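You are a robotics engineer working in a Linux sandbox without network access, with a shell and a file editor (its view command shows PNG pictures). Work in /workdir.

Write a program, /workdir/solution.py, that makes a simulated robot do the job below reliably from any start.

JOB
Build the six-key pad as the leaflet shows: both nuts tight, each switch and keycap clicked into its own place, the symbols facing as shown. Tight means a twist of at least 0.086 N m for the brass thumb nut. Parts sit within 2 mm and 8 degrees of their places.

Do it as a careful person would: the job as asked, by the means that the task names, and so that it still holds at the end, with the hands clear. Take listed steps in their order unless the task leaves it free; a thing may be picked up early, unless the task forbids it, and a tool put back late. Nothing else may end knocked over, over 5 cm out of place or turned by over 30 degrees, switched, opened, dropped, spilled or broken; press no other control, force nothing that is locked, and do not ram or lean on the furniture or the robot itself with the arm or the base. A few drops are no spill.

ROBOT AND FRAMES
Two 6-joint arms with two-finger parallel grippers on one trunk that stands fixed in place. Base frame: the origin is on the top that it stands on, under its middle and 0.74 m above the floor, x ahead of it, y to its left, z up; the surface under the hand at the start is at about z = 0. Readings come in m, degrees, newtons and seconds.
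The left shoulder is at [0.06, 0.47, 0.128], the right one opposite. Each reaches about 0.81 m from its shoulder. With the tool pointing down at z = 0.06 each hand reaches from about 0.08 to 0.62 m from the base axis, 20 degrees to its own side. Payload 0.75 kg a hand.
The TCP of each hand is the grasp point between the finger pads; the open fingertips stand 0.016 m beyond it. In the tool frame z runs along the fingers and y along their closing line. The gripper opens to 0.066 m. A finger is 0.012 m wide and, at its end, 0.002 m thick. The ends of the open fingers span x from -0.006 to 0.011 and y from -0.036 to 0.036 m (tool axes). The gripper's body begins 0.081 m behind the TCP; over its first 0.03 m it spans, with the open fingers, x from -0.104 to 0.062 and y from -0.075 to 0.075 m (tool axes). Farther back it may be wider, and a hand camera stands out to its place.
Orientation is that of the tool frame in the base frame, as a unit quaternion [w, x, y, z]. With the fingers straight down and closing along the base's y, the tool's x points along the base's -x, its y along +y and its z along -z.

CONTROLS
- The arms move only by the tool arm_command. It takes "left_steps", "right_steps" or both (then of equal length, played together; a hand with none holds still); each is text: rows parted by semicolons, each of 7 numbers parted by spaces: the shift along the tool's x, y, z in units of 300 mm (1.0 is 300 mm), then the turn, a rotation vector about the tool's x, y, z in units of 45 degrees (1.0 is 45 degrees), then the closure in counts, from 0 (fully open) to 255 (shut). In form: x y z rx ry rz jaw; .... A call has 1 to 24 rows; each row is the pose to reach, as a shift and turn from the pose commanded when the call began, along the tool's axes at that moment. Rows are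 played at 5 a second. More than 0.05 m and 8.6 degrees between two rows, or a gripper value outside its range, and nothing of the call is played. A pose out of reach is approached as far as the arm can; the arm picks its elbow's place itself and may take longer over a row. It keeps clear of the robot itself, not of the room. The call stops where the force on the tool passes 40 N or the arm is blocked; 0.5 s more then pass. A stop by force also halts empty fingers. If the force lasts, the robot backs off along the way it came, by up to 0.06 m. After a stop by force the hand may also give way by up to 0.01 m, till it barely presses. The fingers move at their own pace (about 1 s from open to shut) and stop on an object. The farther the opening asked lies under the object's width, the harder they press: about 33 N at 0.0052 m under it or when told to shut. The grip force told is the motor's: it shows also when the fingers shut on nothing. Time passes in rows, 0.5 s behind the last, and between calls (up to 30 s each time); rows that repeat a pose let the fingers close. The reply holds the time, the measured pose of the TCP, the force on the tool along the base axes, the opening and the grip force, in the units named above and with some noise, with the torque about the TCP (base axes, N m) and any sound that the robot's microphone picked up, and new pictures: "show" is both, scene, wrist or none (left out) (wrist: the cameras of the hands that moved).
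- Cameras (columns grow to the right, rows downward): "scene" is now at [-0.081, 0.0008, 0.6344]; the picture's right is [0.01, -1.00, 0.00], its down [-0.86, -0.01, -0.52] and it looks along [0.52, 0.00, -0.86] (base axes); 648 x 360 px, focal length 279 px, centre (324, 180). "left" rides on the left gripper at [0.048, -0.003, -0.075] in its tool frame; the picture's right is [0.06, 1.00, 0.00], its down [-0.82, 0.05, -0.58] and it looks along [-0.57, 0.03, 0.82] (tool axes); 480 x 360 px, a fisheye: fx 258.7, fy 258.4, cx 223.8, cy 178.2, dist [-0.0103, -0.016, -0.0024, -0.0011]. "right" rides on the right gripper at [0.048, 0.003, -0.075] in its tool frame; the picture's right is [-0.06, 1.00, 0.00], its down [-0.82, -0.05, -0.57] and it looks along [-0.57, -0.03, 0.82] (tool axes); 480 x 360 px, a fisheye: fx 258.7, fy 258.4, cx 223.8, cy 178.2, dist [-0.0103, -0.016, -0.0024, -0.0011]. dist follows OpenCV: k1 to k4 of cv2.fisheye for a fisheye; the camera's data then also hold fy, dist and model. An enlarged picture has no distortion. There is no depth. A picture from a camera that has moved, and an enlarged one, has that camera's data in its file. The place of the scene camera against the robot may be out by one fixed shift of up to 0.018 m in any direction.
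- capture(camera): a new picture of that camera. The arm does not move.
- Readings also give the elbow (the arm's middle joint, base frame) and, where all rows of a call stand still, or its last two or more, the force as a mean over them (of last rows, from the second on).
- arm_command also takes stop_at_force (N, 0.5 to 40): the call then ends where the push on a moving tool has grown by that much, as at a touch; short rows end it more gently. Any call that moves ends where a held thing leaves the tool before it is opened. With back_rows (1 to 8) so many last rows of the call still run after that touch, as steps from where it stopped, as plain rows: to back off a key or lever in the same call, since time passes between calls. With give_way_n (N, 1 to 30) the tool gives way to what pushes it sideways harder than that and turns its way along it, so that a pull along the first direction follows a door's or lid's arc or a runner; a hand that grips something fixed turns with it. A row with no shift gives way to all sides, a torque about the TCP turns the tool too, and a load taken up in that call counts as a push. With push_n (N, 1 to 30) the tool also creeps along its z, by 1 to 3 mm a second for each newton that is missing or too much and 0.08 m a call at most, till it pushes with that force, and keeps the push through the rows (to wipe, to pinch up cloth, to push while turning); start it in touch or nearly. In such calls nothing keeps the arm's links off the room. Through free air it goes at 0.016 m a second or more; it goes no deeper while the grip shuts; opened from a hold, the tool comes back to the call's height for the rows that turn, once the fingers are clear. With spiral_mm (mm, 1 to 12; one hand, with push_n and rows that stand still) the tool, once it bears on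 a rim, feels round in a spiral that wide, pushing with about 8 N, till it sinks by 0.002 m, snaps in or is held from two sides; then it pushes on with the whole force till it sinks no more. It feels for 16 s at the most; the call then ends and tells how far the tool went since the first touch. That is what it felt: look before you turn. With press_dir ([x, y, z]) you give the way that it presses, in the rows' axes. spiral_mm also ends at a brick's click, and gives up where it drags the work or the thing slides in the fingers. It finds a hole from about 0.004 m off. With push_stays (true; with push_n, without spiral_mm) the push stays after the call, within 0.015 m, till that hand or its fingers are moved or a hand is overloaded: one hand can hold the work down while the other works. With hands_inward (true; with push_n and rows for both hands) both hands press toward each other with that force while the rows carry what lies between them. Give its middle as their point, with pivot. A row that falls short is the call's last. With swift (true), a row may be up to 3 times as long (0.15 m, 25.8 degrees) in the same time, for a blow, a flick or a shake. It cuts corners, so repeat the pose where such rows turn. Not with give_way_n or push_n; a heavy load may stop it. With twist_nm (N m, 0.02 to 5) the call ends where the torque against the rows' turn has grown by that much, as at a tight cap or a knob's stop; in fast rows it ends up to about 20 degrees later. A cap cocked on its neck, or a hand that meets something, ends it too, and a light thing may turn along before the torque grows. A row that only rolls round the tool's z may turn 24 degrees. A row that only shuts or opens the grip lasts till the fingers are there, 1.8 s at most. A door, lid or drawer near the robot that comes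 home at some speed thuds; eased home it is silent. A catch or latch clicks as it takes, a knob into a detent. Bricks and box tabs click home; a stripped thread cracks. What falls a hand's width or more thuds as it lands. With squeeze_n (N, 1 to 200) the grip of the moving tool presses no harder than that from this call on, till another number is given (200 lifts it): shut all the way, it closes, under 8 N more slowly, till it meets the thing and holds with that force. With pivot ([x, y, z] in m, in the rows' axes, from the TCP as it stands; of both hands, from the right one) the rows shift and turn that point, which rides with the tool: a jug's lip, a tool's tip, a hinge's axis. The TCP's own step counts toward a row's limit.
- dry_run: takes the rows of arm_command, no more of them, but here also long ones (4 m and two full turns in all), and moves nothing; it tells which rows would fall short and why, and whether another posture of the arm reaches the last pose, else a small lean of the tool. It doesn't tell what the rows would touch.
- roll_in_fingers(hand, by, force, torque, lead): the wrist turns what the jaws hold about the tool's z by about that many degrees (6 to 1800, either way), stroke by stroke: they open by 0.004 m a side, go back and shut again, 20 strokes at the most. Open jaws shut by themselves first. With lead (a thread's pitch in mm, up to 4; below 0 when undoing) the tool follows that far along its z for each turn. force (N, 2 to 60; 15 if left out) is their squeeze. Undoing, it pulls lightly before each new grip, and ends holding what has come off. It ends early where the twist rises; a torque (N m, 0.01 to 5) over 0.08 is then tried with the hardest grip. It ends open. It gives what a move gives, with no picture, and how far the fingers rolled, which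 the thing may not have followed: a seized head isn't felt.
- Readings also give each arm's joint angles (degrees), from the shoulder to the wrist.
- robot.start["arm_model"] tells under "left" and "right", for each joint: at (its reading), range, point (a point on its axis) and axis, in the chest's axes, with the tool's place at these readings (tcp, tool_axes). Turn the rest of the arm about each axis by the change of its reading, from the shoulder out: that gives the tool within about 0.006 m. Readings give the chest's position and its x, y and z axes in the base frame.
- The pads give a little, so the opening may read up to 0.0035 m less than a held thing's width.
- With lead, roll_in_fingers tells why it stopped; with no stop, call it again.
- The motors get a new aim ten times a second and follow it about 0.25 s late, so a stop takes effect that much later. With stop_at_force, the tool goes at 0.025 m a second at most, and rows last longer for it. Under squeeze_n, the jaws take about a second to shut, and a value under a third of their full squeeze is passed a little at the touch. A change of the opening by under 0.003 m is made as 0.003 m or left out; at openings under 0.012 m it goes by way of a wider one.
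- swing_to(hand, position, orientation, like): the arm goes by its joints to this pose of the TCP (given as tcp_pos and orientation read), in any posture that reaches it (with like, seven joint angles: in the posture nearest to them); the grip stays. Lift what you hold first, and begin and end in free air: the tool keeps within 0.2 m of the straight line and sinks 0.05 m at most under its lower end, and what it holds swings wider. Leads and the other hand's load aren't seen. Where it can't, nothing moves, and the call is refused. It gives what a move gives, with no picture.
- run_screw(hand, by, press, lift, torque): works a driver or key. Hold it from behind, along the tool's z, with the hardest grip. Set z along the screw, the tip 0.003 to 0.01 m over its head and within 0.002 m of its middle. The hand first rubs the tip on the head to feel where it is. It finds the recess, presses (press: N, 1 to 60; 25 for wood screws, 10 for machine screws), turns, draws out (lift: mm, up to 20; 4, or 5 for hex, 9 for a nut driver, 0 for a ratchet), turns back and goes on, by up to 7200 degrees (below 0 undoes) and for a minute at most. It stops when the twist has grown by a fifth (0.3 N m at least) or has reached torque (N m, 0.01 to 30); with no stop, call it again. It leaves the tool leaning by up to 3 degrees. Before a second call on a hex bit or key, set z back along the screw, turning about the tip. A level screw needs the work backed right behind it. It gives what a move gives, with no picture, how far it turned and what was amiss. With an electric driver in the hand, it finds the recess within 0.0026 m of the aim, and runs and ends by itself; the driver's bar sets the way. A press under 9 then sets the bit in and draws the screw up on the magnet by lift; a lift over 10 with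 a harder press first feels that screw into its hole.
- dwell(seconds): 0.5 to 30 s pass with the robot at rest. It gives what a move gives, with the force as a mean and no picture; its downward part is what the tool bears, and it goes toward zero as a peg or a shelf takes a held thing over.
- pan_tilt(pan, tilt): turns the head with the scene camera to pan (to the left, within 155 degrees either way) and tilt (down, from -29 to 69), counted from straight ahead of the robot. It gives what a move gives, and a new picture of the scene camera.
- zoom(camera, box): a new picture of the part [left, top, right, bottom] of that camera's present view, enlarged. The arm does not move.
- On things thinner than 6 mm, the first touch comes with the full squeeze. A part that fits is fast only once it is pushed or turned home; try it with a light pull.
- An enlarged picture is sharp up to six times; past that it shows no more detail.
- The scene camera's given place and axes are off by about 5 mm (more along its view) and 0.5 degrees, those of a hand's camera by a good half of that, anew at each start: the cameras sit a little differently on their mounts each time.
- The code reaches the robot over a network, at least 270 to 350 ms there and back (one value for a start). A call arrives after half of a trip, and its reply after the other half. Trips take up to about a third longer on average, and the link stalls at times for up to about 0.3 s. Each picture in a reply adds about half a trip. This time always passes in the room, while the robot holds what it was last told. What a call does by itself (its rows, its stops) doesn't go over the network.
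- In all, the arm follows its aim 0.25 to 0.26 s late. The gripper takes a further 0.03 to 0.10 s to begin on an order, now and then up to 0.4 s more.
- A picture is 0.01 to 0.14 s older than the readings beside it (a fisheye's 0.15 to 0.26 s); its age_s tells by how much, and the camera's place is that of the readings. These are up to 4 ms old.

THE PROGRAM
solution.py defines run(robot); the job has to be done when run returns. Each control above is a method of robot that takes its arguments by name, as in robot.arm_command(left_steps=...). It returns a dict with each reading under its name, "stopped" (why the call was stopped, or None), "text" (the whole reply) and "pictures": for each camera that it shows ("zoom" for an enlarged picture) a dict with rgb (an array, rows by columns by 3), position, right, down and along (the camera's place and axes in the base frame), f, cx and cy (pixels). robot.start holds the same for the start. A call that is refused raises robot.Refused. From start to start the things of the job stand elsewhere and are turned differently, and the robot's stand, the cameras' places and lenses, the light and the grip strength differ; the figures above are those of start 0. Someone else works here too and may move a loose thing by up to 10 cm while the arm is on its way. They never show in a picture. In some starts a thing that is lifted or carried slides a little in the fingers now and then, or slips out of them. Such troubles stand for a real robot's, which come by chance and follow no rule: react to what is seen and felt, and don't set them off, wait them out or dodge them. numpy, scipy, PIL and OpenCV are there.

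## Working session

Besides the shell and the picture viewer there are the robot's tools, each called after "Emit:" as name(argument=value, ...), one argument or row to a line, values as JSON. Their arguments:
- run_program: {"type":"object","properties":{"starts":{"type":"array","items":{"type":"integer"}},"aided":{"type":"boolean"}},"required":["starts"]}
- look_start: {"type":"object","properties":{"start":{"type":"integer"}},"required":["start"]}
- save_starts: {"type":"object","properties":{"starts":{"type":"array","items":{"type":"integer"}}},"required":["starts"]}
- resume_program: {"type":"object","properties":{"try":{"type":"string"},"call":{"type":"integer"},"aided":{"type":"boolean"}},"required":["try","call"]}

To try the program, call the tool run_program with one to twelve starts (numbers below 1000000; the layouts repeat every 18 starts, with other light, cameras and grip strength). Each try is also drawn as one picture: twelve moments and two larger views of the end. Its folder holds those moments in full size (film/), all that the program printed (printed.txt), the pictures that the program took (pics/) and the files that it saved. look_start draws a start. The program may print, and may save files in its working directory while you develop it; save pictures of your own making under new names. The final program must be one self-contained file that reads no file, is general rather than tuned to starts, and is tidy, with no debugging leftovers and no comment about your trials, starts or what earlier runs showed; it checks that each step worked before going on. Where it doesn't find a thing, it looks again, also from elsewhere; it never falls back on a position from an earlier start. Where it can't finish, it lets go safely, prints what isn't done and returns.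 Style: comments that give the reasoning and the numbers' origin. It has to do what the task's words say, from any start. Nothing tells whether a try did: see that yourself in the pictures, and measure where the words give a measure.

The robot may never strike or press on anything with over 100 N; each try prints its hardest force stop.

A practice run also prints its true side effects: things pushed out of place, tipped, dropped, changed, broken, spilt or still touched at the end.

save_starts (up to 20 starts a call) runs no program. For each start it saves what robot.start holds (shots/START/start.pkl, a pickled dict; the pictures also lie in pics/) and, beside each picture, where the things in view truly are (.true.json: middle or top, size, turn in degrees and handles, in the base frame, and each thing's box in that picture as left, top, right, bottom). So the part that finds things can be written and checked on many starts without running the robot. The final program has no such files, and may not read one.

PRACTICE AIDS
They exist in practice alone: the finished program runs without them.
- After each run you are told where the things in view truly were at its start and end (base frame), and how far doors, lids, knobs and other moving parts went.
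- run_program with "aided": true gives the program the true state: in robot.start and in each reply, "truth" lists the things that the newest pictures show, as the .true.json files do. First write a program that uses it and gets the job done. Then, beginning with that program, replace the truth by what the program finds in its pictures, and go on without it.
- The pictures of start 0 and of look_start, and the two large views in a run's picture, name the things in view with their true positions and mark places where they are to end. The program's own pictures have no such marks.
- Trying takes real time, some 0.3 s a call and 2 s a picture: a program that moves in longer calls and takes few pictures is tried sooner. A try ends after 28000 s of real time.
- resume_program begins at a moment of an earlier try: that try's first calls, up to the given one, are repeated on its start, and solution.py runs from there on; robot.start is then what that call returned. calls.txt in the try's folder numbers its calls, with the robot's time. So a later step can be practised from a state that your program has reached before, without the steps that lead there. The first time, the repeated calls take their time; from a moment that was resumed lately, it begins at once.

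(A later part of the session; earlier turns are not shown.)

```bash
cd /workdir && cat src/k_job.py; cat src/h_plan.py
```

```text
from j_skills import *


# ---------------------------------------------------------------- the job

TRIES = 7       # so often a part may go wrong before the job is given up
LEANS = [(yaw, pitch, 0) for pitch in (-15, 0, 20) for yaw in (0, -40, 40, -90, 90, -140, 140)]
# Views 0.3 m wide of these points (x, y) cover one half of the table, as far as an arm reaches.
OUTLOOKS = ((0.2, 0.08), (0.38, 0.08), (0.38, 0.26), (0.5, 0.3), (0.38, 0.44), (0.2, 0.26), (0.03, 0.26), (0.03, 0.09))


class Job:
    def __init__(self, robot):
        self.robot, self.room, self.head = robot, Room(robot.start), Head(robot)
        self.hands = [Hand(robot, side, self.room) for side in ("left", "right")]
        self.lay = 0.0      # the tilt at which the part in hand lay
        self.aim = DOWN     # the tool's pose at the grasp that was chosen last
        self.earlier = None     # a top view from before the present part was touched
        self.line_ups = 3   # tries that are left to line the boards up

    def park(self, but=None):
        for hand in self.hands:
            if hand is not but:
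                hand.park()

    def go(self, hand, goal, opening):
        """Only one hand is over the work at a time."""
        self.park(but=hand)
        hand.opening = opening
        hand.travel(goal)

    def go_and_see(self, point, span):
        """Takes the nearer hand to where its camera sees a point from `span` away, or a little farther."""
        for hand in sorted(self.hands, key=lambda hand: np.linalg.norm(hand.shoulder - point)):
            for goal in vantages(hand, point, LEANS, ((span, 0.65), (span + 0.04, 0.65)), 0.012):
                self.go(hand, goal, FULL_GAP)
                return hand
        raise Trouble("no hand gets to see the place")

    # ---- finding things

    def prepare(self):
        """Calibrates the cameras and arms on the base, and finds all things."""
        for pan, tilt_down in ((0, 62), (8, 58), (-8, 58)):
            try:
                self.robot.pan_tilt(pan=pan, tilt=tilt_down)
                self.park()
                sightings = find_landmarks(self.head.view(), self.room, self.head)
                for hand in self.hands:
                    hand.find_fingers()
                    sight_landmark(hand, sightings)
                    hand.park()
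                landmark = self.room.base.pose
                self.survey(tumbled=False)
                base = self.room.base.pose
                if base is None or distance(base, landmark) > 2 * MM or angle(base, landmark) > 1:
                    raise Trouble("the base was moved while the arms were calibrated on it")
                self.room.base.pose = landmark
                return
            except Trouble as trouble:
                print(f"Looking again: {trouble}.")
                for part in self.room.parts:
                    part.pose = None
        raise Trouble("the cameras do not show the work")

    def survey(self, tumbled=True):
        """With the arms out of the way, checks where everything is. Returns the top view."""
        self.park()
        room, view = self.room, self.head.view()
        find_leaflet(view, room)
        for board in room.parts[:2]:
            board.heading = board.heading if board.pose is None else board.pose
        pad = room.base.pose
        riders = [] if pad is None else [part for part in room.parts if part.by_seat(pad)]
        if pad is not None:
            room.base.pose = find_again(view, room, room.base)
        if room.base.pose is None:
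            room.base.pose = find_flat(view, room, room.base, room.pad())
        for part in riders:
            part.pose = None if room.base.pose is None else room.base.pose @ inverse(pad) @ part.pose
        changed = None if self.earlier is None else changes(view, self.earlier, room.base)
        for thing in room.things(room.robot, room.leaflet, room.base):
            untouched = (changed is not None and thing.pose is self.earlier.poses.get(thing)
                         and changed[cover(view, [thing], 0) > view.blind].sum() < 100)     # pixels; a piece has 600
            if not (thing.mounted or untouched):
                thing.pose = find_again(view, room, thing)
        find_missing(view, room, tumbled, changed)
        return view

    def memorise(self):
        """Keeps a top view in which all things are accounted for: whatever falls will show as a change from it."""
        view = self.survey()
        view.poses = {thing: thing.pose for thing in self.room.things()}
        self.earlier = view if all(thing.pose is not None for thing in (self.room.base, *self.room.parts)) else None

    def views(self, thing):
        """Top views by the scene camera, and then by the hands' at a thing's seat and all over the table."""
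        self.park()
        yield self.head.view()
        places = [((x, y * side, 0), 0.24, 0.15) for side in (1, -1) for x, y in OUTLOOKS]
        if thing.seat is not None and self.room.base.pose is not None:
            places.insert(0, (apply(self.room.base.pose, thing.seat[:3, 3]), 0.15, 0.06))
        for place, span, radius in places:
            with suppress(Trouble):
                hand = self.go_and_see(np.array(place), span)
                view = top_view(hand.look([place], radius))
                fingers = Thing("fingers", finger_screen(hand.gap))
                fingers.pose = hand.pose
                view.blind = cover(view, [fingers], 4)
                yield view

    def hunt(self, thing):
        """Looks for a missing thing from place after place, and follows each lead up from close by."""
        self.survey()
        views = self.views(thing)
        while thing.pose is None:
            view = next(views, None)
            if view is None:
                thing.bad_leads.clear()
                raise Trouble(f"no camera shows the {thing.name}")
            find_missing(view, self.room)
            if isinstance(thing, Piece) and thing.pose is not None:
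                with suppress(Trouble):
                    sight_loose(self.go_and_see(thing.pose[:3, 3], 0.15), thing, 0.01)

    # ---- building

    def approach(self, part):
        """Chooses a grasp and brings its hand over the part; the close look may change the choice."""
        there = None
        for _ in range(3):
            grasp = choose_grasp(self.hands, part)
            if grasp is None and there is not None:
                break
            if grasp is None:       # the scene camera's millimetres may be all that is missing
                there = self.go_and_see(part.pose[:3, 3], 0.15)
            else:
                self.aim = part.pose @ grasp.tool
                goal = self.aim @ shift(z=-BACK)
                if there is grasp.hand and distance(there.pose, goal) < 0.018 and angle(there.pose, goal) < 15:
                    there.opening = grasp.opening
                    return grasp
                there = grasp.hand
                self.go(there, goal, grasp.opening)
            before = part.pose
            sight_loose(there, part, 0.01)
        if grasp is None:
            raise Trouble("neither hand can get at it")
        if angle(before, part.pose) > 15:
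            raise Trouble("it shows differently from each side")
        return grasp

    def lay_down(self, hand, roll=False):
        """Puts the held part on the table, as it lay before or rolled one step nearer to upright."""
        part, tilted = hand.held, self.lay
        rest = next_rest(part, tilted) if roll else min(part.rests, key=lambda rest: abs(rest - tilted))
        put_down(hand, choose_spot(self.hands, hand, rest))

    def advance(self, part):
        """Takes a part one step on: to a better place, nearer to upright, or home."""
        for thing in (self.room.base, part):
            if thing.pose is None:
                self.hunt(thing)
        grasp, pad = self.approach(part), self.room.base.pose
        hand, begun = grasp.hand, False
        self.lay = tilt(part.pose)
        if part.by_seat(pad):       # an earlier step has left it there
            pad = sight_pad(hand, part)
            part.mounted = part.is_home(pad)
            if part.mounted:
                return
            begun = isinstance(part, Nut) and grasp.purpose == "seat" and part.sits(pad, part.caught, 4 * MM)
        pinch(grasp, part)
        if not begun:
            hand.lift(0.025)
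            sight_held(hand)
            seat = choose_seat(hand, part, inverse(hand.grasp), hand.gap)[1] if grasp.purpose == "seat" else None
            if seat is None:
                return self.lay_down(hand, grasp.purpose == "roll")
            pad = insert(hand, seat)
        loosely = isinstance(part, Nut) and self.line_ups > 0
        fasten(hand, pad, loosely)
        part.mounted = part.fast or part.is_home(sight_seated(hand, part))
        if loosely:
            self.line_up()
        elif not part.mounted:
            raise Trouble("it is not home")

    def line_up(self):
        """Starting a nut jolts the loose boards, so they are lined up after that and before it clamps them."""
        self.line_ups -= 1
        plate = self.room.parts[1]
        grasp = best_grasp(self.hands, plate, self.room.base.pose @ plate.seat, "move")
        if grasp is not None:
            self.go(grasp.hand, self.room.base.pose @ plate.seat @ grasp.tool @ shift(z=-BACK), grasp.opening)
            line_up(grasp, plate)
        self.line_ups = 0

    def free_hands(self):
        """After a mishap: lays down what a hand still holds, and backs the fingers out."""
        for hand in self.hands:
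            part = hand.held
            if part is not None:
                part.pose = hand.pose @ hand.grasp
            if part is not None and hand.gap > 8:
                # What is on its stud or has clicked in would take the pad along.
                if not (part.fast or distance(part.pose, self.room.base.pose @ part.seat) < part.caught + MM):
                    with suppress(Trouble):
                        hand.lift(0.025)
                        self.lay_down(hand)
                if hand.held is not None:
                    with suppress(Trouble):
                        hand.glide(shift(z=-hand.pose[2, 3]) @ hand.pose, 5 * MM, stop_at_force=8, may_stop=True)
            if hand.pose[2, 3] < 0.06 or hand.held is not None:
                hand.open(hand.gap + 8)
                with suppress(Trouble):
                    hand.lift(0.03)

    def build(self, parts):
        """Fits the parts in their order. After a mishap, it sees anew where all things are."""
        for part in parts:
            mishaps = steps = 0
            while not part.mounted:
                steps += 1
                if mishaps >= TRIES or steps > 3 * TRIES:
                    raise Trouble(f"the {part.name} cannot be fitted")
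                try:
                    if steps == 1:
                        self.memorise()
                    self.advance(part)
                except (Trouble, self.robot.Refused) as trouble:
                    print(f"The {part.name}: {trouble}.")
                    mishaps += 1
                    self.free_hands()
                    part.mounted = part.fast
                    part.bad_grasps.append(self.aim)
                    if mishaps % 3 == 0 and isinstance(part, Piece):     # it may not lie as it seemed to
                        part.pose = None
                    with suppress(Trouble):
                        self.survey()


def run(robot):
    job = Job(robot)
    try:
        job.prepare()
        job.build(job.room.parts)
    except (Trouble, Jam, robot.Refused) as trouble:
        print(f"Giving up: {trouble}.")
    job.free_hands()
    with suppress(Trouble):
        job.park()
    undone = [part.name for part in job.room.parts if not part.mounted]
    print("Not fitted: " + ", ".join(undone) + "." if undone else "The pad is built.")
from g_hand import *


# ---------------------------------------------------------------- choosing grasps and places

BACK = 0.03             # the hand comes in along its fingers from this far
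UPRIGHT = 45            # a part that tilts less than this can be taken as it is to be seated
LEAN = (-42, 30)        # so far the hand can lean at the table, with its camera or its bracket low


class Grasp:
    """A way for a hand to hold a part: the tool's pose in the part's frame, and widths in mm."""

    def __init__(self, hand, purpose, tool, width, opening, cost):
        self.hand, self.purpose, self.tool = hand, purpose, tool
        self.width, self.opening, self.cost = width, opening, cost


def next_rest(part, tilted):
    """The pose, one step nearer to upright, to lay a piece down in."""
    return max((rest for rest in part.rests if rest < tilted - 20), default=0.0)


def board_holds(board, T):
    for (x, y, yaw, width), (i, z), lean in product(board.places, enumerate(board.depths), (0, 12, -12, 24, -24)):
        place = shift(x * MM, y * MM) @ turn("z", yaw)
        # Where a board leans across the jaws, the hand goes along with only two thirds of that.
        slope = np.arcsin((T @ place)[2, 1]) / DEG
        for roll, flip in product((0,) if abs(slope) < 10 else (0, -slope / 3), (0, 180)):
            depth = z + 2 * abs(np.sin(lean * DEG)) - width / 2 * abs(np.tan(roll * DEG))
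            yield ((x / 35) ** 2 + (y / 20) ** 2 + (lean / 12) ** 2 + i * i * 0.7 + abs(roll) / 4, width,
                   place @ shift(z=depth * MM) @ turn("x", roll) @ turn("y", lean) @ turn("z", flip) @ DOWN)


def seat_holds(piece, facing):
    """The fingers lie along the piece's axis."""
    # A nut sits on the axis of the wrist's roll, and the others in the middle of the pads.
    aside, leans = (-TIPS[0, 3], (0,)) if isinstance(piece, Nut) else (0, (0, 10, -10, 20, -20))
    for lean in leans:
        tips = shift(aside, 0, piece.tips + 5 * MM * abs(np.sin(lean * DEG)))
        yield (lean / 8) ** 2, piece.width, facing @ tips @ turn("y", lean) @ DOWN


def roll_holds(piece, level, tilted):
    """The fingers lean toward the piece's top, so that leaning the other way stands it up."""
    for lean in np.copysign((42, 37, 32), tilted):
        after = np.clip(lean - tilted + np.copysign(next_rest(piece, abs(tilted)), tilted), *LEAN)
        yield ((lean + after - sum(LEAN)) / 12) ** 2, piece.width, level @ turn("y", lean) @ DOWN @ shift(z=2 * MM)


def move_holds(piece, level, tilted, slope):
    """The fingers come from above, with level jaws, however the piece slopes across them."""
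    # Close by the robot the hand can hardly turn, and may have to take a piece by its corners.
    askews = (0,) if isinstance(piece, Nut) else (0, 15, -15, 28, -28, 40, -40)
    for lean in (0, 12, -12, 24, -24, 36, -36):
        for askew, (cost, depth) in product(askews, ((0, 2), (4, -1), (9, -3.5))):
            yield (cost + (lean / 20) ** 2 + abs(askew) / 2.5 + abs(slope) / 8,
                   piece.width * (1 + min(abs(askew) + abs(slope), 35) / 75),
                   level @ turn("x", -slope) @ turn("z", askew) @ turn("y", lean) @ DOWN @ shift(z=depth * MM))
        if isinstance(piece, Switch) and 80 < abs(tilted) < 120 and abs(slope) < 20:
            # Close by a wall, it can still be had between its stem and its pin, 18.7 mm apart.
            yield (6 + (lean / 20) ** 2, 18.7,
                   shift(z=0.9 * MM) @ level @ turn("z", 90) @ turn("y", lean) @ DOWN @ shift(z=4.5 * MM))


def piece_holds(piece, T, purpose):
    """Ways to "seat" a piece, to "roll" it over or just to "move" it, by each pair of its sides."""
    round_ = isinstance(piece, Nut)
    first = bearing(T[2, :2]) if round_ and tilt(T) > UPRIGHT else 0
    for yaw in first + np.arange(0, 360, 30 if round_ and abs(T[2, 2]) > 0.7 else 90):
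        facing = turn("z", yaw)
        up = (T @ facing)[2, :3]
        tilted, slope = np.arctan2(-up[0], up[2]) / DEG, np.arcsin(np.clip(up[1], -1, 1)) / DEG
        level = facing @ shift(*piece.middle) @ turn("y", -tilted)
        if purpose == "move" and abs(slope) < 46:
            yield from move_holds(piece, level, tilted, slope)
        elif abs(slope) < 20:
            yield from seat_holds(piece, facing) if purpose == "seat" else roll_holds(piece, level, tilted)


def holds(part, T, purpose):
    """Ways to hold a part at pose T, the simplest first: a cost, the width and the tool's pose in its frame."""
    found = board_holds(part, T) if isinstance(part, Board) else piece_holds(part, T, purpose)
    return sorted(found, key=lambda hold: hold[0])


def strain(hand, goal, gap, part, way=None):
    """How awkward a tool pose is: about 0 for an easy one, and infinite where it can't be had.

    The hand comes along its fingers, or straight down by `way` metres.
    """
    before = goal @ shift(z=-BACK) if way is None else shift(z=way) @ goal
    if max(hand.stretch(goal), hand.stretch(before)) > 0.602:
        return np.inf
    room, height = hand.clearance([goal, pose(goal[:3, :3], (goal[:3, 3] + before[:3, 3]) / 2), before], gap, part)
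    if room < 0.4 * MM or height < -0.3 * MM:
        return np.inf
    q = hand.joints(goal)
    if q is None or hand.joints(before) is None:
        return np.inf
    excess = np.array([(hand.stretch(goal) - 0.53) / 0.028, (40 - q[4]) / 10, abs(q[3]) / 70, abs(q[5]) / 250,
                       (10 - hand.headroom(q)) / 4, (4 * MM - room) / (1.8 * MM), (0.6 * MM - height) / MM])
    return float((excess.clip(0) ** 2).sum())


def release_height(part, tool, width):
    """Fingertips that reach far under a board have to let it go higher up on the studs."""
    if not isinstance(part, Board):
        return 0.0
    return max(0.0, (part.depths[0] - 1) * MM - apply(tool, rect(11, width, 0) * MM)[:, 2].min())


def choose_seat(hand, part, tool, width):
    """The strain at the least awkward of a part's like-looking seats, and that seat in the pad's frame."""
    best, height = (np.inf, None), release_height(part, tool, width)
    if height > part.landing:
        return best
    for yaw in np.linspace(0, 360, 1 if isinstance(part, Board) else min(part.turns, 12), endpoint=False):
        seat = part.seat @ turn("z", yaw)
        # On switches and caps the jaws close across the row, where there is room.
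        if isinstance(part, (Board, Nut)) or abs((seat @ tool)[1, 1]) > 0.7:
            goal = shift(z=height) @ hand.room.base.pose @ seat @ tool
            best = min(best, (strain(hand, goal, width + 8, part, part.entry + 0.012), seat), key=lambda pair: pair[0])
    return best


def best_grasp(hands, part, T, purpose, limit=np.inf):
    """The least costly grasp of a part at pose T, or None."""
    low = apply(T, part.shape.corners)[:, 2].min()
    if low < 1.5 * MM:      # it lies on the table, whatever the cameras make of its height
        T = shift(z=-low) @ T
    best = None
    for cost, width, tool in holds(part, T, purpose):
        cost += 5 * sum(distance(T @ tool, bad) < 5 * MM and angle(T @ tool, bad) < 8 for bad in part.bad_grasps)
        for hand in hands:
            for spare in (12, 8, 5):        # mm by which the jaws open wider than the part
                total = cost + (12 - spare) / 5
                if total >= limit:
                    break
                total += strain(hand, T @ tool, width + spare, part)
                if total < limit and purpose == "seat":
                    total += choose_seat(hand, part, tool, width)[0]
                if total < limit:
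                    if not hand.allows(T @ tool, width + spare):
                        break
                    best, limit = Grasp(hand, purpose, tool, width, width + spare, total), total
    return best


def seating_costs(hands, part):
    """For each hand, the least that seating a part costs it, however well the part lies."""
    return {hand: min(cost + choose_seat(hand, part, tool, width)[0]
                      for cost, width, tool in holds(part, np.eye(4), "seat")[:24]) for hand in hands}


def next_grasp(hands, part, T, limit=np.inf):
    """The grasp that takes a part at pose T a step on toward its seat, or None."""
    return best_grasp(hands, part, T, "seat" if tilt(T) < UPRIGHT else "roll", limit)


def choose_grasp(hands, part):
    """Takes a part a step on if that is easy enough, and else moves it to a better place first."""
    least = min(seating_costs(hands, part).values())
    if least == np.inf:
        raise Trouble("neither hand can reach its seat")
    onward = next_grasp(hands, part, part.pose)
    if onward is not None and part.by_seat(hands[0].room.base.pose):
        return onward
    # What it is worth to save a move, in units of strain; a thin board is hard to get up again.
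    worth = (10 if isinstance(part, Board) else 4) + least * (tilt(part.pose) < UPRIGHT)
    limit = np.inf if onward is None else onward.cost - worth
    return best_grasp(hands, part, part.pose, "move", limit) or onward


def free_spots(hand, taker, part):
    """Bare places on the table that both hands reach, the best first."""
    xs, ys = np.meshgrid(np.arange(0.06, 0.47, 0.01), np.arange(-0.3, 0.301, 0.01))
    points = np.c_[xs.ravel(), ys.ravel(), np.full(xs.size, 2 * MM)]
    room = hand.room.clearance(points, part, limit=0.06)
    costs = ((0.06 - room) / 0.02) ** 2 + np.linalg.norm(points - hand.pose[:3, 3], axis=1) / 0.25
    for arm in (hand, taker):
        reach = np.linalg.norm(points - arm.shoulder, axis=1)
        costs += ((reach - 0.53).clip(0) / 0.028) ** 2 + ((0.36 - reach).clip(0) / 0.05) ** 2
    costs[room < 0.02] = np.inf
    while costs.min() < 30:
        best = points[costs.argmin()]
        yield best
        costs[np.linalg.norm(points - best, axis=1) < 0.025] = np.inf


def laying(hand, rest):
    """The pose in which to let the held part go on the table, so that it lies tilted by `rest`."""
    part, tool = hand.held, inverse(hand.grasp)
    # Of the sides that it can lie on, the one that leaves the hand most nearly upright and the jaws level.
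    first = -bearing(tool[:2, 1]) if isinstance(part, Nut) else 0
    R = min((turn("y", rest) @ turn("z", first + yaw) @ tool for yaw in range(0, 360, 90)),
            key=lambda R: R[2, 2] + abs(R[2, 1]))
    # Where the hand cannot lean far enough, the part tips the rest of the way by itself.
    lean = bearing((-R[2, 2], R[2, 0]))
    R = R @ turn("y", np.clip(lean, *LEAN) - lean)
    # Fingertips that reach under the part touch the table first.
    points = np.r_[apply(R @ hand.grasp, part.shape.corners), apply(R, rect(11, hand.gap + 14, 0) * MM)]
    return shift(z=-points[:, 2].min()) @ R @ hand.grasp


def choose_spot(hands, hand, rest):
    """A pose on the table for the part in the hand, from which the next step is easy."""
    part, tool, laid = hand.held, inverse(hand.grasp), laying(hand, rest)
    seating = seating_costs(hands, part)
    taker = min(hands, key=lambda other: seating[other] - (other is hand))
    best, limit, outline = None, np.inf, part.shape.samples(8 * MM)
    for tried, spot in enumerate(islice(free_spots(hand, taker, part), 40)):
        for yaw in range(0, 360, 15 if isinstance(part, Board) else 30):
            T = shift(*spot[:2]) @ turn("z", yaw) @ laid
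            room = hand.room.clearance(apply(T, outline), part).min()
            cost = tried * 0.2 + (max(0, 0.014 - room) / 0.005) ** 2 if room > 4 * MM else np.inf
            if cost < limit:
                cost += strain(hand, T @ tool, hand.gap + 10, part, 0.02)
            if cost < limit:
                onward = next_grasp([taker], part, part.settled(T), min(limit - cost, 15 + seating[taker]))
                cost += 50 if onward is None else onward.cost
            if cost < limit:
                best, limit = T, cost
        if limit < tried * 0.5 + 1 + seating[taker] * (rest < UPRIGHT):
            break
    if best is None:
        raise Trouble("there is no place to put it down")
    return best
```

```bash
cd /workdir && sed -n 340,450p runs/058_start262/trace.txt | cut -c1-200; grep -n "51 N" runs/058_start262/trace.txt | cut -c1-300
```

```text
[ 723 1058.7]   again tray [-0.  0.  0.  0.  0. -0.]
[ 723 1058.7]   again stand [-0. -0.  0.  0.  0. -0.]
[ 723 1058.7]   again stand [-0.  0.  0.  0.  0.  0.]
[ 723 1058.7] survey missing [] base [310.83  97.38   0.    -0.    -0.   -91.  ]
[ 723 1058.7] ===== yellow switch cpu 77
[ 723 1058.7]   grasp left move 8.7 open 31 [ 4.32 -0.94  2.34] 
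[ 725 1068.3]   travel left [314.77 261.61  32.52] [ 37.  12. 111.   4.  68.  26.]
[ 727 1069.6]   loose ov100 0.69/243 [ 0.38 -1.35 -0.02  0.99 -0.48  0.43] at [308.25 263.45   7.48] tilt 101 colour [226. 187.  57.] med [56. 57. 55.] misfit 2.8 
[ 727 1069.6]   grasp None 
[ 727 1069.6] PRINT The yellow switch: neither hand can get at it.
[ 727 1069.6] free hands
[ 730 1079.4]   travel left [300.  451.2 190. ] [  7. -21. 116.  -3.  86.   2.]
[ 737 1079.4]   again tray [-0. -0.  0.  0.  0. -0.]
[ 737 1079.4]   again stand [-0.  0.  0.  0.  0. -0.]
[ 737 1079.4]   again stand [ 0. -0.  0.  0.  0. -0.]
[ 737 1079.4]   again yellow switch [-1.  1.  0. -0.  0. -0.]
[ 737 1079.4] survey missing [] base [310.83  97.38   0.    -0.    -0.   -91.  ]
[ 737 1079.4] ===== yellow switch cpu 83
[ 737 1079.4]   grasp left move 9.7 open 31 [ 4.04 -1.83  2.26] 
[ 739 1089.1]   travel left [319.53 261.07  31.11] [ 33.  20. 103.   8.  79.  21.]
[ 741 1090.4]   loose ov101 0.73/243 [ 0.73 -1.19 -0.2   0.2  -0.18 -0.48] at [308.23 263.54   7.34] tilt 100 colour [243. 206.  67.] med [65. 67. 68.] misfit 3.2 
[ 741 1090.4]   grasp None 
[ 741 1090.4] PRINT The yellow switch: neither hand can get at it.
[ 741 1090.4] free hands
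[ 744 1100.5]   travel left [300.  451.2 190. ] [  6. -21. 115.  -3.  86.   2.]
[ 751 1100.5]   again tray [-0. -0.  0.  0.  0. -0.]
[ 751 1100.5]   again stand [ 0. -0.  0.  0.  0. -0.]
[ 751 1100.5]   again stand [-0. -0.  0.  0.  0. -0.]
[ 751 1100.5]   again yellow switch [-1.  1.  0. -0. -0. -0.]
[ 751 1100.5] survey missing [] base [310.83  97.38   0.    -0.    -0.   -91.01]
[ 751 1100.5] ===== yellow switch cpu 89
[ 751 1100.5]   grasp left move 10.3 open 31 [ 4.04 -1.83  2.24] 
[ 754 1114.5]   travel left [319.73 261.04  30.89] [  33.   19.  104.    9.   79. -159.]
[ 756 1115.8]   loose ov102 0.72/256 [ 0.63 -1.62  0.23  0.04  0.29  0.11] at [307.78 263.08   7.23] tilt 101 colour [197. 180.  55.] med [64. 59. 59.] misfit 2.5 
[ 756 1115.8]   grasp None 
[ 756 1115.8] PRINT The yellow switch: neither hand can get at it.
[ 756 1115.8] free hands
[ 760 1129.9]   travel left [300.  451.2 190. ] [  6. -21. 116.  -3.  86.   2.]
[ 767 1129.9]   again tray [-0.  0.  0.  0.  0. -0.]
[ 767 1129.9]   again stand [0. 0. 0. 0. 0. 0.]
[ 767 1129.9]   again stand [0. 0. 0. 0. 0. 0.]
[ 767 1129.9]   LEAD changed yellow switch None None true [([0.305, 0.261, 0.008], 101)]
[ 767 1129.9] survey missing ['yellow switch'] base [310.83  97.38   0.    -0.    -0.   -91.  ]
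[ 767 1129.9] ===== yellow switch cpu 95
[ 767 1129.9]   hunt yellow switch
[ 774 1129.9]       again tray [0. 0. 0. 0. 0. 0.]
[ 774 1129.9]       again stand [ 0.  0.  0.  0.  0. -0.]
[ 774 1129.9]       again stand [0. 0. 0. 0. 0. 0.]
[ 774 1129.9]       LEAD changed yellow switch None None true [([0.305, 0.261, 0.008], 101)]
[ 774 1129.9]     survey missing ['yellow switch'] base [310.84  97.38   0.    -0.    -0.   -91.  ]
[ 781 1129.9]     LEAD edges yellow switch [310. 263.   8.] 101 true [([0.305, 0.261, 0.008], 101)]
[ 783 1151.8]     travel left [266.8  298.89  26.58] [ 42. -13. 143.  -3.  35.  -2.]
[ 785 1153.0]     loose ov103 0.74/165 [ 0.7  -1.64  0.41  0.8   0.08  0.16] at [307.91 263.1    7.1 ] tilt 101 colour [232. 189.  77.] med [49. 50. 50.] misfit 3.0 
[ 785 1153.0]   grasp None 
[ 786 1158.5]   travel left [265.28 298.86  25.81] [ 42. -13. 144.  -3.  35.  -3.]
[ 788 1159.8]   loose ov104 0.73/162 [-0.01  0.26  0.43 -0.15 -0.02  0.13] at [308.14 262.66   7.03] tilt 101 colour [233. 193.  80.] med [53. 55. 54.] misfit 3.1 
[ 788 1159.8]   grasp None 
[ 788 1159.8] PRINT The yellow switch: neither hand can get at it.
[ 788 1159.8] free hands
[ 791 1169.9]   travel left [300.  451.2 190. ] [  7. -21. 115.  -3.  87.   3.]
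[ 798 1169.9]   again tray [0. 0. 0. 0. 0. 0.]
[ 798 1169.9]   again stand [-0. -0.  0.  0.  0. -0.]
[ 798 1169.9]   again stand [-0. -0.  0.  0.  0. -0.]
[ 798 1169.9]   again yellow switch [-1.  1. -1. -0. -0. -0.]
[ 798 1169.9] survey missing [] base [310.83  97.38   0.    -0.    -0.   -90.99]
[ 798 1169.9] ===== yellow switch cpu 111
[ 798 1169.9]   grasp left move 11.5 open 27 [ 4.32 -0.94  2.33] 
[ 801 1184.2]   travel left [314.53 261.37  32.66] [  37.   11.  113.    4.   67. -154.]
[ 803 1185.5]   loose ov105 0.72/252 [ 0.82 -1.53  0.34  0.26 -0.01 -0.15] at [307.86 263.06   7.11] tilt 101 colour [151. 127.  55.] med [98. 98. 74.] misfit 1.5 
[ 803 1185.5]   grasp None 
[ 803 1185.5] PRINT The yellow switch: neither hand can get at it.
[ 803 1185.5] free hands
[ 807 1199.3]   travel left [300.  451.2 190. ] [  6. -21. 115.  -3.  87.   2.]
[ 814 1199.3]   again tray [-0. -0.  0.  0.  0. -0.]
[ 814 1199.3]   again stand [ 0. -0.  0.  0.  0. -0.]
[ 814 1199.3]   again stand [0. 0. 0. 0. 0. 0.]
[ 814 1199.3]   again yellow switch [-1.  1. -0. -0. -0. -0.]
[ 814 1199.3] survey missing [] base [310.84  97.38   0.    -0.    -0.   -91.  ]
[ 814 1199.3] ===== yellow switch cpu 118
[ 814 1199.3]   grasp left move 12.1 open 31 [ 3.57 -2.65  2.19] 
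[ 816 1209.4]   travel left [324.21 260.81  28.38] [31. 29. 93. 12. 92. 19.]
[ 818 1210.7]   loose ov106 0.78/257 [ 1.13 -1.03 -0.07 -0.   -0.3   0.03] at [308.31 263.51   6.94] tilt 101 colour [220. 185.  64.] med [66. 69. 69.] misfit 2.8 
[ 818 1210.7]   grasp left move 17.8 open 24 [ 4.04 -1.83  2.26] 
[ 821 1216.0]   loose ov107 0.74/304 [0.18 0.08 0.02 0.23 0.1  0.08] at [308.39 263.52   6.76] tilt 101 colour [280. 236.  53.] med [71. 74. 71.] misfit 3.6 
[ 829 1226.1]   settle [-0.73 -0.25 -0.04  0.11 -0.15 -0.1 ]
[ 830 1227.5]   closed F[-3.3, 1.6, 0.2] Tz0.06 gap17.8
[ 833 1230.3]   held ov108 0.74/311 [-0.32 -0.82 -0.07  0.04  0.08 -0.11] gap 17.8 
[ 833 1230.3]   spot [210.   170.     7.88] 101.0
[ 834 1235.3]   travel left [208.99 168.55  23.15] [ 53.  17. 108.  17.  72.  39.]
[ 836 1236.6]   held ov109 0.73/299 [ 0.12 -0.02  0.03  0.05  0.05 -0.13] gap 17.8 
[ 840 1242.3]   settle [-1.02  0.02 -0.31  0.09 -0.26 -0.26]
[ 842 1244.9] ===== yellow switch cpu 123
[ 842 1244.9]   grasp left roll 0.4 open 27 [ 1.87  0.   -0.12] 
[ 843 1250.3]   travel left [210.99 154.6   31.54] [ 72.  30.  89. -13.  92. -20.]
[ 845 1251.6]   loose ov110 0.81/274 [ 0.44  0.43  0.95 -0.24  0.21 -0.43] at [211.47 169.17   7.3 ] tilt 101 colour [134. 110.  22.] med [145. 149. 148.] misfit 0.6 
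[ 845 1251.6]   grasp left roll 0.4 open 27 [ 1.87  0.   -0.11] 
[ 848 1255.0]   loose ov111 0.92/324 [ 0.59 -0.2  -0.06 -0.06 -0.45 -0.02] at [211.27 169.34   6.74] tilt 101 colour [126. 103.  23.] med [139. 142. 131.] misfit 0.4 
[ 854 1262.8]   settle [ 0.04 -0.56  0.51 -0.02  0.04  0.24]
[ 855 1264.2]   closed F[0.5, -2.9, -0.2] Tz0.04 gap14.6
[ 858 1267.1]   held ov112 0.87/325 [-0.64 -0.04  0.41 -0.32 -0.77 -0.39] gap 14.6 
[ 858 1267.1]   spot [210.   170.     7.53] 32.0
[ 860 1274.8]   travel left [211.55 170.96  25.73] [ 84.  17. 114. -38.  70. 128.]
[ 862 1276.0]   held ov113 0.74/361 [-0.11  0.02 -0.08 -0.03  0.69  0.03] gap 14.6 
[ 866 1281.5]   settle [ 0.75  0.96  0.23 -0.01  0.1   0.01]
[ 868 1284.1] ===== yellow switch cpu 126
[ 868 1284.1]   grasp left seat 1.0 open 27 [0.  0.  2.5] 
[ 869 1289.2]   travel left [224.04 179.21  35.09] [ 43.  13. 117.  31.  67.  50.]
[ 871 1290.5]   loose ov114 0.91/414 [ 0.76  0.59 -0.86 -0.1  -0.32  0.01] at [208.99 171.22   6.39] tilt 32 colour [118. 102.  38.] med [163. 163. 161.] misfit 0.6 
[ 871 1290.5]   grasp left seat 1.0 open 27 [0.  0.  2.5] 
[ 874 1294.0]   loose ov115 0.94/457 [ 0.4  -0.1  -0.01 -0.03 -0.2  -0.07] at [209.32 171.3    6.17] tilt 31 colour [117. 105.  43.] med [157. 151. 146.] misfit 0.8 
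[ 884 1306.3]   settle [-0.59 -0.24  0.33  0.08 -0.14 -0.1 ]
875:[1706 2415.2]   * arm_command ['stops so far: 1, the hardest at 51 N', 'stopped in row 3 (right hand): the force on the tool passed its limit at 51 N (the readings are from after the stop)']
876:[1706 2415.2] PRINT The black keycap: stopped in row 3 (right hand): the force on the tool passed its limit at 51 N (the readings are from after the stop); the commanded pose is now the measured one.
878:[1707 2416.4]   * arm_command ['stops so far: 1, the hardest at 51 N']
879:[1708 2418.0]   * arm_command ['stops so far: 1, the hardest at 51 N']
880:[1709 2419.0]     * swing_to ['stops so far: 1, the hardest at 51 N']
881:[1710 2423.2]     * arm_command ['stops so far: 1, the hardest at 51 N']
890:[1718 2429.6]     * swing_to ['stops so far: 1, the hardest at 51 N']
891:[1719 2434.6]     * arm_command ['stops so far: 1, the hardest at 51 N']
892:[1720 2436.4]     * arm_command ['stops so far: 1, the hardest at 51 N']
894:[1721 2437.7]     * dwell ['stops so far: 1, the hardest at 51 N']
897:[1723 2440.7]   * arm_command ['stops so far: 1, the hardest at 51 N']
898:[1724 2442.0]     * dwell ['stops so far: 1, the hardest at 51 N']
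900:[1726 2443.9]   * arm_command ['stops so far: 1, the hardest at 51 N']
901:[1727 2445.2]     * dwell ['stops so far: 1, the hardest at 51 N']
902:[1728 2446.2]     * arm_command ['stops so far: 1, the hardest at 51 N']
903:[1729 2447.5]     * dwell ['stops so far: 1, the hardest at 51 N']
904:[1730 2448.5]     * arm_command ['stops so far: 1, the hardest at 51 N']
905:[1731 2449.8]     * dwell ['stops so far: 1, the hardest at 51 N']
906:[1732 2450.7]     * arm_command ['stops so far: 1, the hardest at 51 N']
907:[1733 2452.0]     * dwell ['stops so far: 1, the hardest at 51 N']
909:[1734 2453.4]     * arm_command ['stops so far: 1, the hardest at 51 N']
911:[1735 2455.0]   * arm_command ['stops so far: 1, the hardest at 51 N']
912:[1736 2456.2]     * dwell ['stops so far: 1, the hardest at 51 N']
914:[1738 2460.9]     * arm_command ['stops so far: 1, the hardest at 51 N']
916:[1739 2462.2]       * dwell ['stops so far: 1, the hardest at 51 N']
920:[1742 2465.7]     * arm_command ['stops so far: 1, the hardest at 51 N']
921:[1743 2467.0]     * dwell ['stops so far: 1, the hardest at 51 N']
923:[1744 2468.2]   * arm_command ['stops so far: 1, the hardest at 51 N']
924:[1745 2469.5]       * dwell ['stops so far: 1, the hardest at 51 N']
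928:[1748 2473.0]     * arm_command ['stops so far: 1, the hardest at 51 N']
929:[1749 2474.2]     * dwell ['stops so far: 1, the hardest at 51 N']
930:[1750 2475.2]     * arm_command ['stops so far: 1, the hardest at 51 N']
931:[1751 2476.5]     * dwell ['stops so far: 1, the hardest at 51 N']
932:[1752 2477.5]     * arm_command ['stops so far: 1, the hardest at 51 N']
933:[1753 2478.8]     * dwell ['stops so far: 1, the hardest at 51 N']
934:[1754 2479.8]     * arm_command ['stops so far: 1, the hardest at 51 N']
935:[1755 2481.0]     * dwell ['stops so far: 1, the hardest at 51 N']
936:[1756 2482.0]     * arm_command ['stops so far: 1, the hardest at 51 N']
937:[1757 2483.3]     * dwell ['stops so far: 1, the hardest at 51 N']
938:[1758 2484.3]     * arm_command ['stops so far: 1, the hardest at 51 N']
939:[1759 2485.6]     * dwell ['stops so far: 1, the hardest at 51 N']
940:[1760 2486.5]     * arm_command ['stops so far: 1, the hardest at 51 N']
941:[1761 2487.8]     * dwell ['stops so far: 1, the hardest at 51 N']
943:[1762 2489.6]   * arm_command ['stops so far: 1, the hardest at 51 N']
944:[1763 2491.0]     * arm_command ['stops so far: 1, the hardest at 51 N']
946:[1764 2492.3]       * dwell ['stops so far: 1, the hardest at 51 N']
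950:[1767 2495.7]     * arm_command ['stops so far: 1, the hardest at 51 N']
951:[1768 2497.0]     * dwell ['stops so far: 1, the hardest at 51 N']
952:[1769 2498.0]     * arm_command ['stops so far: 1, the hardest at 51 N']
953:[1770 2499.3]     * dwell ['stops so far: 1, the hardest at 51 N']
955:[1771 2500.4]   * arm_command ['stops so far: 1, the hardest at 51 N']
956:[1772 2501.7]       * dwell ['stops so far: 1, the hardest at 51 N']
960:[1775 2505.1]     * arm_command ['stops so far: 1, the hardest at 51 N']
961:[1776 2506.3]     * dwell ['stops so far: 1, the hardest at 51 N']
962:[1777 2507.3]     * arm_command ['stops so far: 1, the hardest at 51 N']
963:[1778 2508.6]     * dwell ['stops so far: 1, the hardest at 51 N']
964:[1779 2509.6]     * arm_command ['stops so far: 1, the hardest at 51 N']
965:[1780 2510.9]     * dwell ['stops so far: 1, the hardest at 51 N']
966:[1781 2511.8]     * arm_command ['stops so far: 1, the hardest at 51 N']
967:[1782 2513.1]     * dwell ['stops so far: 1, the hardest at 51 N']
969:[1783 2514.9]   * arm_command ['stops so far: 1, the hardest at 51 N']
970:[1784 2516.3]     * arm_command ['stops so far: 1, the hardest at 51 N']
972:[1785 2517.6]       * dwell ['stops so far: 1, the hardest at 51 N']
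976:[1788 2521.6]       * arm_command ['stops so far: 1, the hardest at 51 N']
978:[1789 2523.0]       * arm_command ['stops so far: 1, the hardest at 51 N']
980:[1790 2524.3]       * arm_command ['heard: snap', 'stops so far: 1, the hardest at 51 N']
983:[1791 2525.3]   * arm_command ['stops so far: 1, the hardest at 51 N']
984:[1792 2527.0]   * arm_command ['stops so far: 1, the hardest at 51 N']
985:[1793 2528.6]   * arm_command ['stops so far: 1, the hardest at 51 N']
986:[1794 2532.7]     * arm_command ['stops so far: 1, the hardest at 51 N']
994:[1802 2539.2]     * swing_to ['stops so far: 1, the hardest at 51 N']
995:[1803 2543.9]     * arm_command ['stops so far: 1, the hardest at 51 N']
997:[1804 2545.2]     * dwell ['stops so far: 1, the hardest at 51 N']
1000:[1806 2547.7]   * arm_command ['stops so far: 1, the hardest at 51 N']
1001:[1807 2549.0]     * dwell ['stops so far: 1, the hardest at 51 N']
1003:[1809 2551.0]   * arm_command ['stops so far: 1, the hardest at 51 N']
1004:[1810 2552.2]     * dwell ['stops so far: 1, the hardest at 51 N']
1005:[1811 2553.2]     * arm_command ['stops so far: 1, the hardest at 51 N']
1006:[1812 2554.5]     * dwell ['stops so far: 1, the hardest at 51 N']
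1007:[1813 2555.5]     * arm_command ['stops so far: 1, the hardest at 51 N']
1008:[1814 2556.8]     * dwell ['stops so far: 1, the hardest at 51 N']
1010:[1815 2558.2]     * arm_command ['stops so far: 1, the hardest at 51 N']
1012:[1816 2559.7]   * arm_command ['stops so far: 1, the hardest at 51 N']
1013:[1817 2561.0]     * dwell ['stops so far: 1, the hardest at 51 N']
1015:[1819 2566.1]     * arm_command ['stops so far: 1, the hardest at 51 N']
1017:[1820 2567.3]       * dwell ['stops so far: 1, the hardest at 51 N']
1021:[1823 2571.3]     * arm_command ['stops so far: 1, the hardest at 51 N']
1022:[1824 2572.6]     * dwell ['stops so far: 1, the hardest at 51 N']
1024:[1825 2573.8]   * arm_command ['stops so far: 1, the hardest at 51 N']
1025:[1826 2575.1]       * dwell ['stops so far: 1, the hardest at 51 N']
1029:[1829 2578.7]     * arm_command ['stops so far: 1, the hardest at 51 N']
1030:[1830 2580.0]     * dwell ['stops so far: 1, the hardest at 51 N']
1031:[1831 2581.1]     * arm_command ['stops so far: 1, the hardest at 51 N']
1032:[1832 2582.3]     * dwell ['stops so far: 1, the hardest at 51 N']
1033:[1833 2583.3]     * arm_command ['stops so far: 1, the hardest at 51 N']
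1034:[1834 2584.6]     * dwell ['stops so far: 1, the hardest at 51 N']
1035:[1835 2585.6]     * arm_command ['stops so far: 1, the hardest at 51 N']
1036:[1836 2586.9]     * dwell ['stops so far: 1, the hardest at 51 N']
1037:[1837 2587.8]     * arm_command ['stops so far: 1, the hardest at 51 N']
1038:[1838 2589.1]     * dwell ['stops so far: 1, the hardest at 51 N']
1039:[1839 2590.1]     * arm_command ['stops so far: 1, the hardest at 51 N']
1040:[1840 2591.4]     * dwell ['stops so far: 1, the hardest at 51 N']
1041:[1841 2592.4]     * arm_command ['stops so far: 1, the hardest at 51 N']
1042:[1842 2593.6]     * dwell ['stops so far: 1, the hardest at 51 N']
1043:[1843 2594.6]     * arm_command ['stops so far: 1, the hardest at 51 N']
1044:[1844 2595.9]     * dwell ['stops so far: 1, the hardest at 51 N']
1046:[1845 2597.7]   * arm_command ['stops so far: 1, the hardest at 51 N']
1047:[1846 2599.1]     * arm_command ['stops so far: 1, the hardest at 51 N']
1049:[1847 2600.4]       * dwell ['stops so far: 1, the hardest at 51 N']
1053:[1850 2604.4]       * arm_command ['stops so far: 1, the hardest at 51 N']
1055:[1851 2605.8]       * arm_command ['heard: snap', 'stops so far: 1, the hardest at 51 N']
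1058:[1852 2606.8]   * arm_command ['stops so far: 1, the hardest at 51 N']
1059:[1853 2608.0]   * arm_command ['stops so far: 1, the hardest at 51 N']
1060:[1854 2609.6]   * arm_command ['stops so far: 1, the hardest at 51 N']
1062:[1855 2613.8]   * arm_command ['stops so far: 1, the hardest at 51 N']
1065:[1857 2615.5]   * swing_to ['stops so far: 1, the hardest at 51 N']
1066:[1858 2619.5]   * arm_command ['stops so far: 1, the hardest at 51 N']
1068:[1859 2620.8]   * dwell ['stops so far: 1, the hardest at 51 N']
1070:[1862 2625.0] * arm_command ['stops so far: 1, the hardest at 51 N']
1071:[1863 2626.3]   * dwell ['stops so far: 1, the hardest at 51 N']
1072:[1864 2627.3]   * arm_command ['stops so far: 1, the hardest at 51 N']
1073:[1865 2628.6]   * dwell ['stops so far: 1, the hardest at 51 N']
1074:[1866 2629.6]   * arm_command ['stops so far: 1, the hardest at 51 N']
1075:[1867 2630.8]   * dwell ['stops so far: 1, the hardest at 51 N']
1077:[1869 2632.2] * arm_command ['stops so far: 1, the hardest at 51 N']
1078:[1870 2633.2] * arm_command ['stops so far: 1, the hardest at 51 N']
1079:[1872 2634.6] * arm_command ['stops so far: 1, the hardest at 51 N']
1080:[1874 2636.0] * arm_command ['stops so far: 1, the hardest at 51 N']
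1081:[1876 2637.7] * arm_command ['stops so far: 1, the hardest at 51 N']
1082:[1877 2639.0]   * arm_command ['stops so far: 1, the hardest at 51 N']
1084:[1878 2640.0] * arm_command ['stops so far: 1, the hardest at 51 N']
1085:[1880 2641.4] * arm_command ['stops so far: 1, the hardest at 51 N']
1086:[1882 2642.8] * arm_command ['stops so far: 1, the hardest at 51 N']
1087:[1884 2644.2] * arm_command ['stops so far: 1, the hardest at 51 N']
1088:[1886 2645.8] * arm_command ['stops so far: 1, the hardest at 51 N']
1089:[1888 2647.2] * arm_command ['stops so far: 1, the hardest at 51 N']
1090:[1890 2648.8] * arm_command ['stops so far: 1, the hardest at 51 N']
1091:[1892 2650.2] * arm_command ['stops so far: 1, the hardest at 51 N']
1092:[1894 2651.6] * arm_command ['stops so far: 1, the hardest at 51 N']
1093:[1896 2652.9] * arm_command ['stops so far: 1, the hardest at 51 N']
1094:[1898 2654.4] * arm_command ['stops so far: 1, the hardest at 51 N']
1095:[1900 2655.9] * arm_command ['stops so far: 1, the hardest at 51 N']
1096:[1902 2657.3] * arm_command ['stops so far: 1, the hardest at 51 N']
1097:[1904 2658.7] * arm_command ['stops so far: 1, the hardest at 51 N']
1098:[1906 2660.2] * arm_command ['stops so far: 1, the hardest at 51 N']
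1099:[1908 2661.6] * arm_command ['stops so far: 1, the hardest at 51 N']
1100:[1910 2663.0] * arm_command ['stops so far: 1, the hardest at 51 N']
1101:[1912 2664.4] * arm_command ['stops so far: 1, the hardest at 51 N']
1102:[1914 2665.8] * arm_command ['stops so far: 1, the hardest at 51 N']
1103:[1916 2667.2] * arm_command ['stops so far: 1, the hardest at 51 N']
1104:[1918 2668.6] * arm_command ['stops so far: 1, the hardest at 51 N']
1105:[1920 2670.0] * arm_command ['stops so far: 1, the hardest at 51 N']
1106:[1922 2671.4] * arm_command ['stops so far: 1, the hardest at 51 N']
1107:[1924 2672.9] * arm_command ['stops so far: 1, the hardest at 51 N']
1108:[1926 2674.3] * arm_command ['stops so far: 1, the hardest at 51 N']
1109:[1927 2675.9] * arm_command ['stops so far: 1, the hardest at 51 N']
1110:[1928 2677.5] * arm_command ['stops so far: 1, the hardest at 51 N']
1111:[1929 2681.8]   * arm_command ['stops so far: 1, the hardest at 51 N']
1113:[1930 2683.1]   * dwell ['stops so far: 1, the hardest at 51 N']
1115:[1933 2687.3] * arm_command ['stops so far: 1, the hardest at 51 N']
1116:[1934 2688.5]   * dwell ['stops so far: 1, the hardest at 51 N']
1117:[1935 2689.5]   * arm_command ['stops so far: 1, the hardest at 51 N']
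1118:[1936 2690.8]   * dwell ['stops so far: 1, the hardest at 51 N']
1119:[1937 2691.8]   * arm_command ['stops so far: 1, the hardest at 51 N']
1120:[1938 2693.1]   * dwell ['stops so far: 1, the hardest at 51 N']
1122:[1940 2694.5] * arm_command ['stops so far: 1, the hardest at 51 N']
1123:[1941 2695.4] * arm_command ['stops so far: 1, the hardest at 51 N']
1124:[1943 2696.8] * arm_command ['stops so far: 1, the hardest at 51 N']
1125:[1945 2698.2] * arm_command ['stops so far: 1, the hardest at 51 N']
1126:[1947 2699.8] * arm_command ['stops so far: 1, the hardest at 51 N']
1127:[1948 2701.2]   * arm_command ['stops so far: 1, the hardest at 51 N']
1129:[1949 2702.2] * arm_command ['stops so far: 1, the hardest at 51 N']
1130:[1951 2703.6] * arm_command ['stops so far: 1, the hardest at 51 N']
1131:[1953 2705.0] * arm_command ['stops so far: 1, the hardest at 51 N']
1132:[1955 2706.4] * arm_command ['stops so far: 1, the hardest at 51 N']
1133:[1957 2707.9] * arm_command ['stops so far: 1, the hardest at 51 N']
1134:[1959 2709.3] * arm_command ['stops so far: 1, the hardest at 51 N']
1135:[1961 2710.7] * arm_command ['stops so far: 1, the hardest at 51 N']
1136:[1963 2712.1] * arm_command ['stops so far: 1, the hardest at 51 N']
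1137:[1965 2713.5] * arm_command ['stops so far: 1, the hardest at 51 N']
1138:[1967 2714.9] * arm_command ['stops so far: 1, the hardest at 51 N']
1139:[1969 2716.3] * arm_command ['stops so far: 1, the hardest at 51 N']
1140:[1971 2717.7] * arm_command ['stops so far: 1, the hardest at 51 N']
1141:[1973 2719.1] * arm_command ['stops so far: 1, the hardest at 51 N']
1142:[1975 2720.5] * arm_command ['stops so far: 1, the hardest at 51 N']
1143:[1977 2722.0] * arm_command ['stops so far: 1, the hardest at 51 N']
1144:[1979 2723.5] * arm_command ['stops so far: 1, the hardest at 51 N']
1145:[1981 2724.9] * arm_command ['stops so far: 1, the hardest at 51 N']
1146:[1983 2726.4] * arm_command ['stops so far: 1, the hardest at 51 N']
1147:[1985 2727.8] * arm_command ['stops so far: 1, the hardest at 51 N']
1148:[1987 2729.3] * arm_command ['stops so far: 1, the hardest at 51 N']
1149:[1989 2730.7] * arm_command ['stops so far: 1, the hardest at 51 N']
1150:[1991 2732.2] * arm_command ['stops so far: 1, the hardest at 51 N']
1151:[1993 2733.6] * arm_command ['stops so far: 1, the hardest at 51 N']
1152:[1995 2734.9] * arm_command ['stops so far: 1, the hardest at 51 N']
1153:[1997 2736.4] * arm_command ['stops so far: 1, the hardest at 51 N']
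1154:[1998 2737.6] * arm_command ['stops so far: 1, the hardest at 51 N']
1155:[1999 2739.2] * arm_command ['stops so far: 1, the hardest at 51 N']
1156:[2000 2743.4]   * arm_command ['stops so far: 1, the hardest at 51 N']
```

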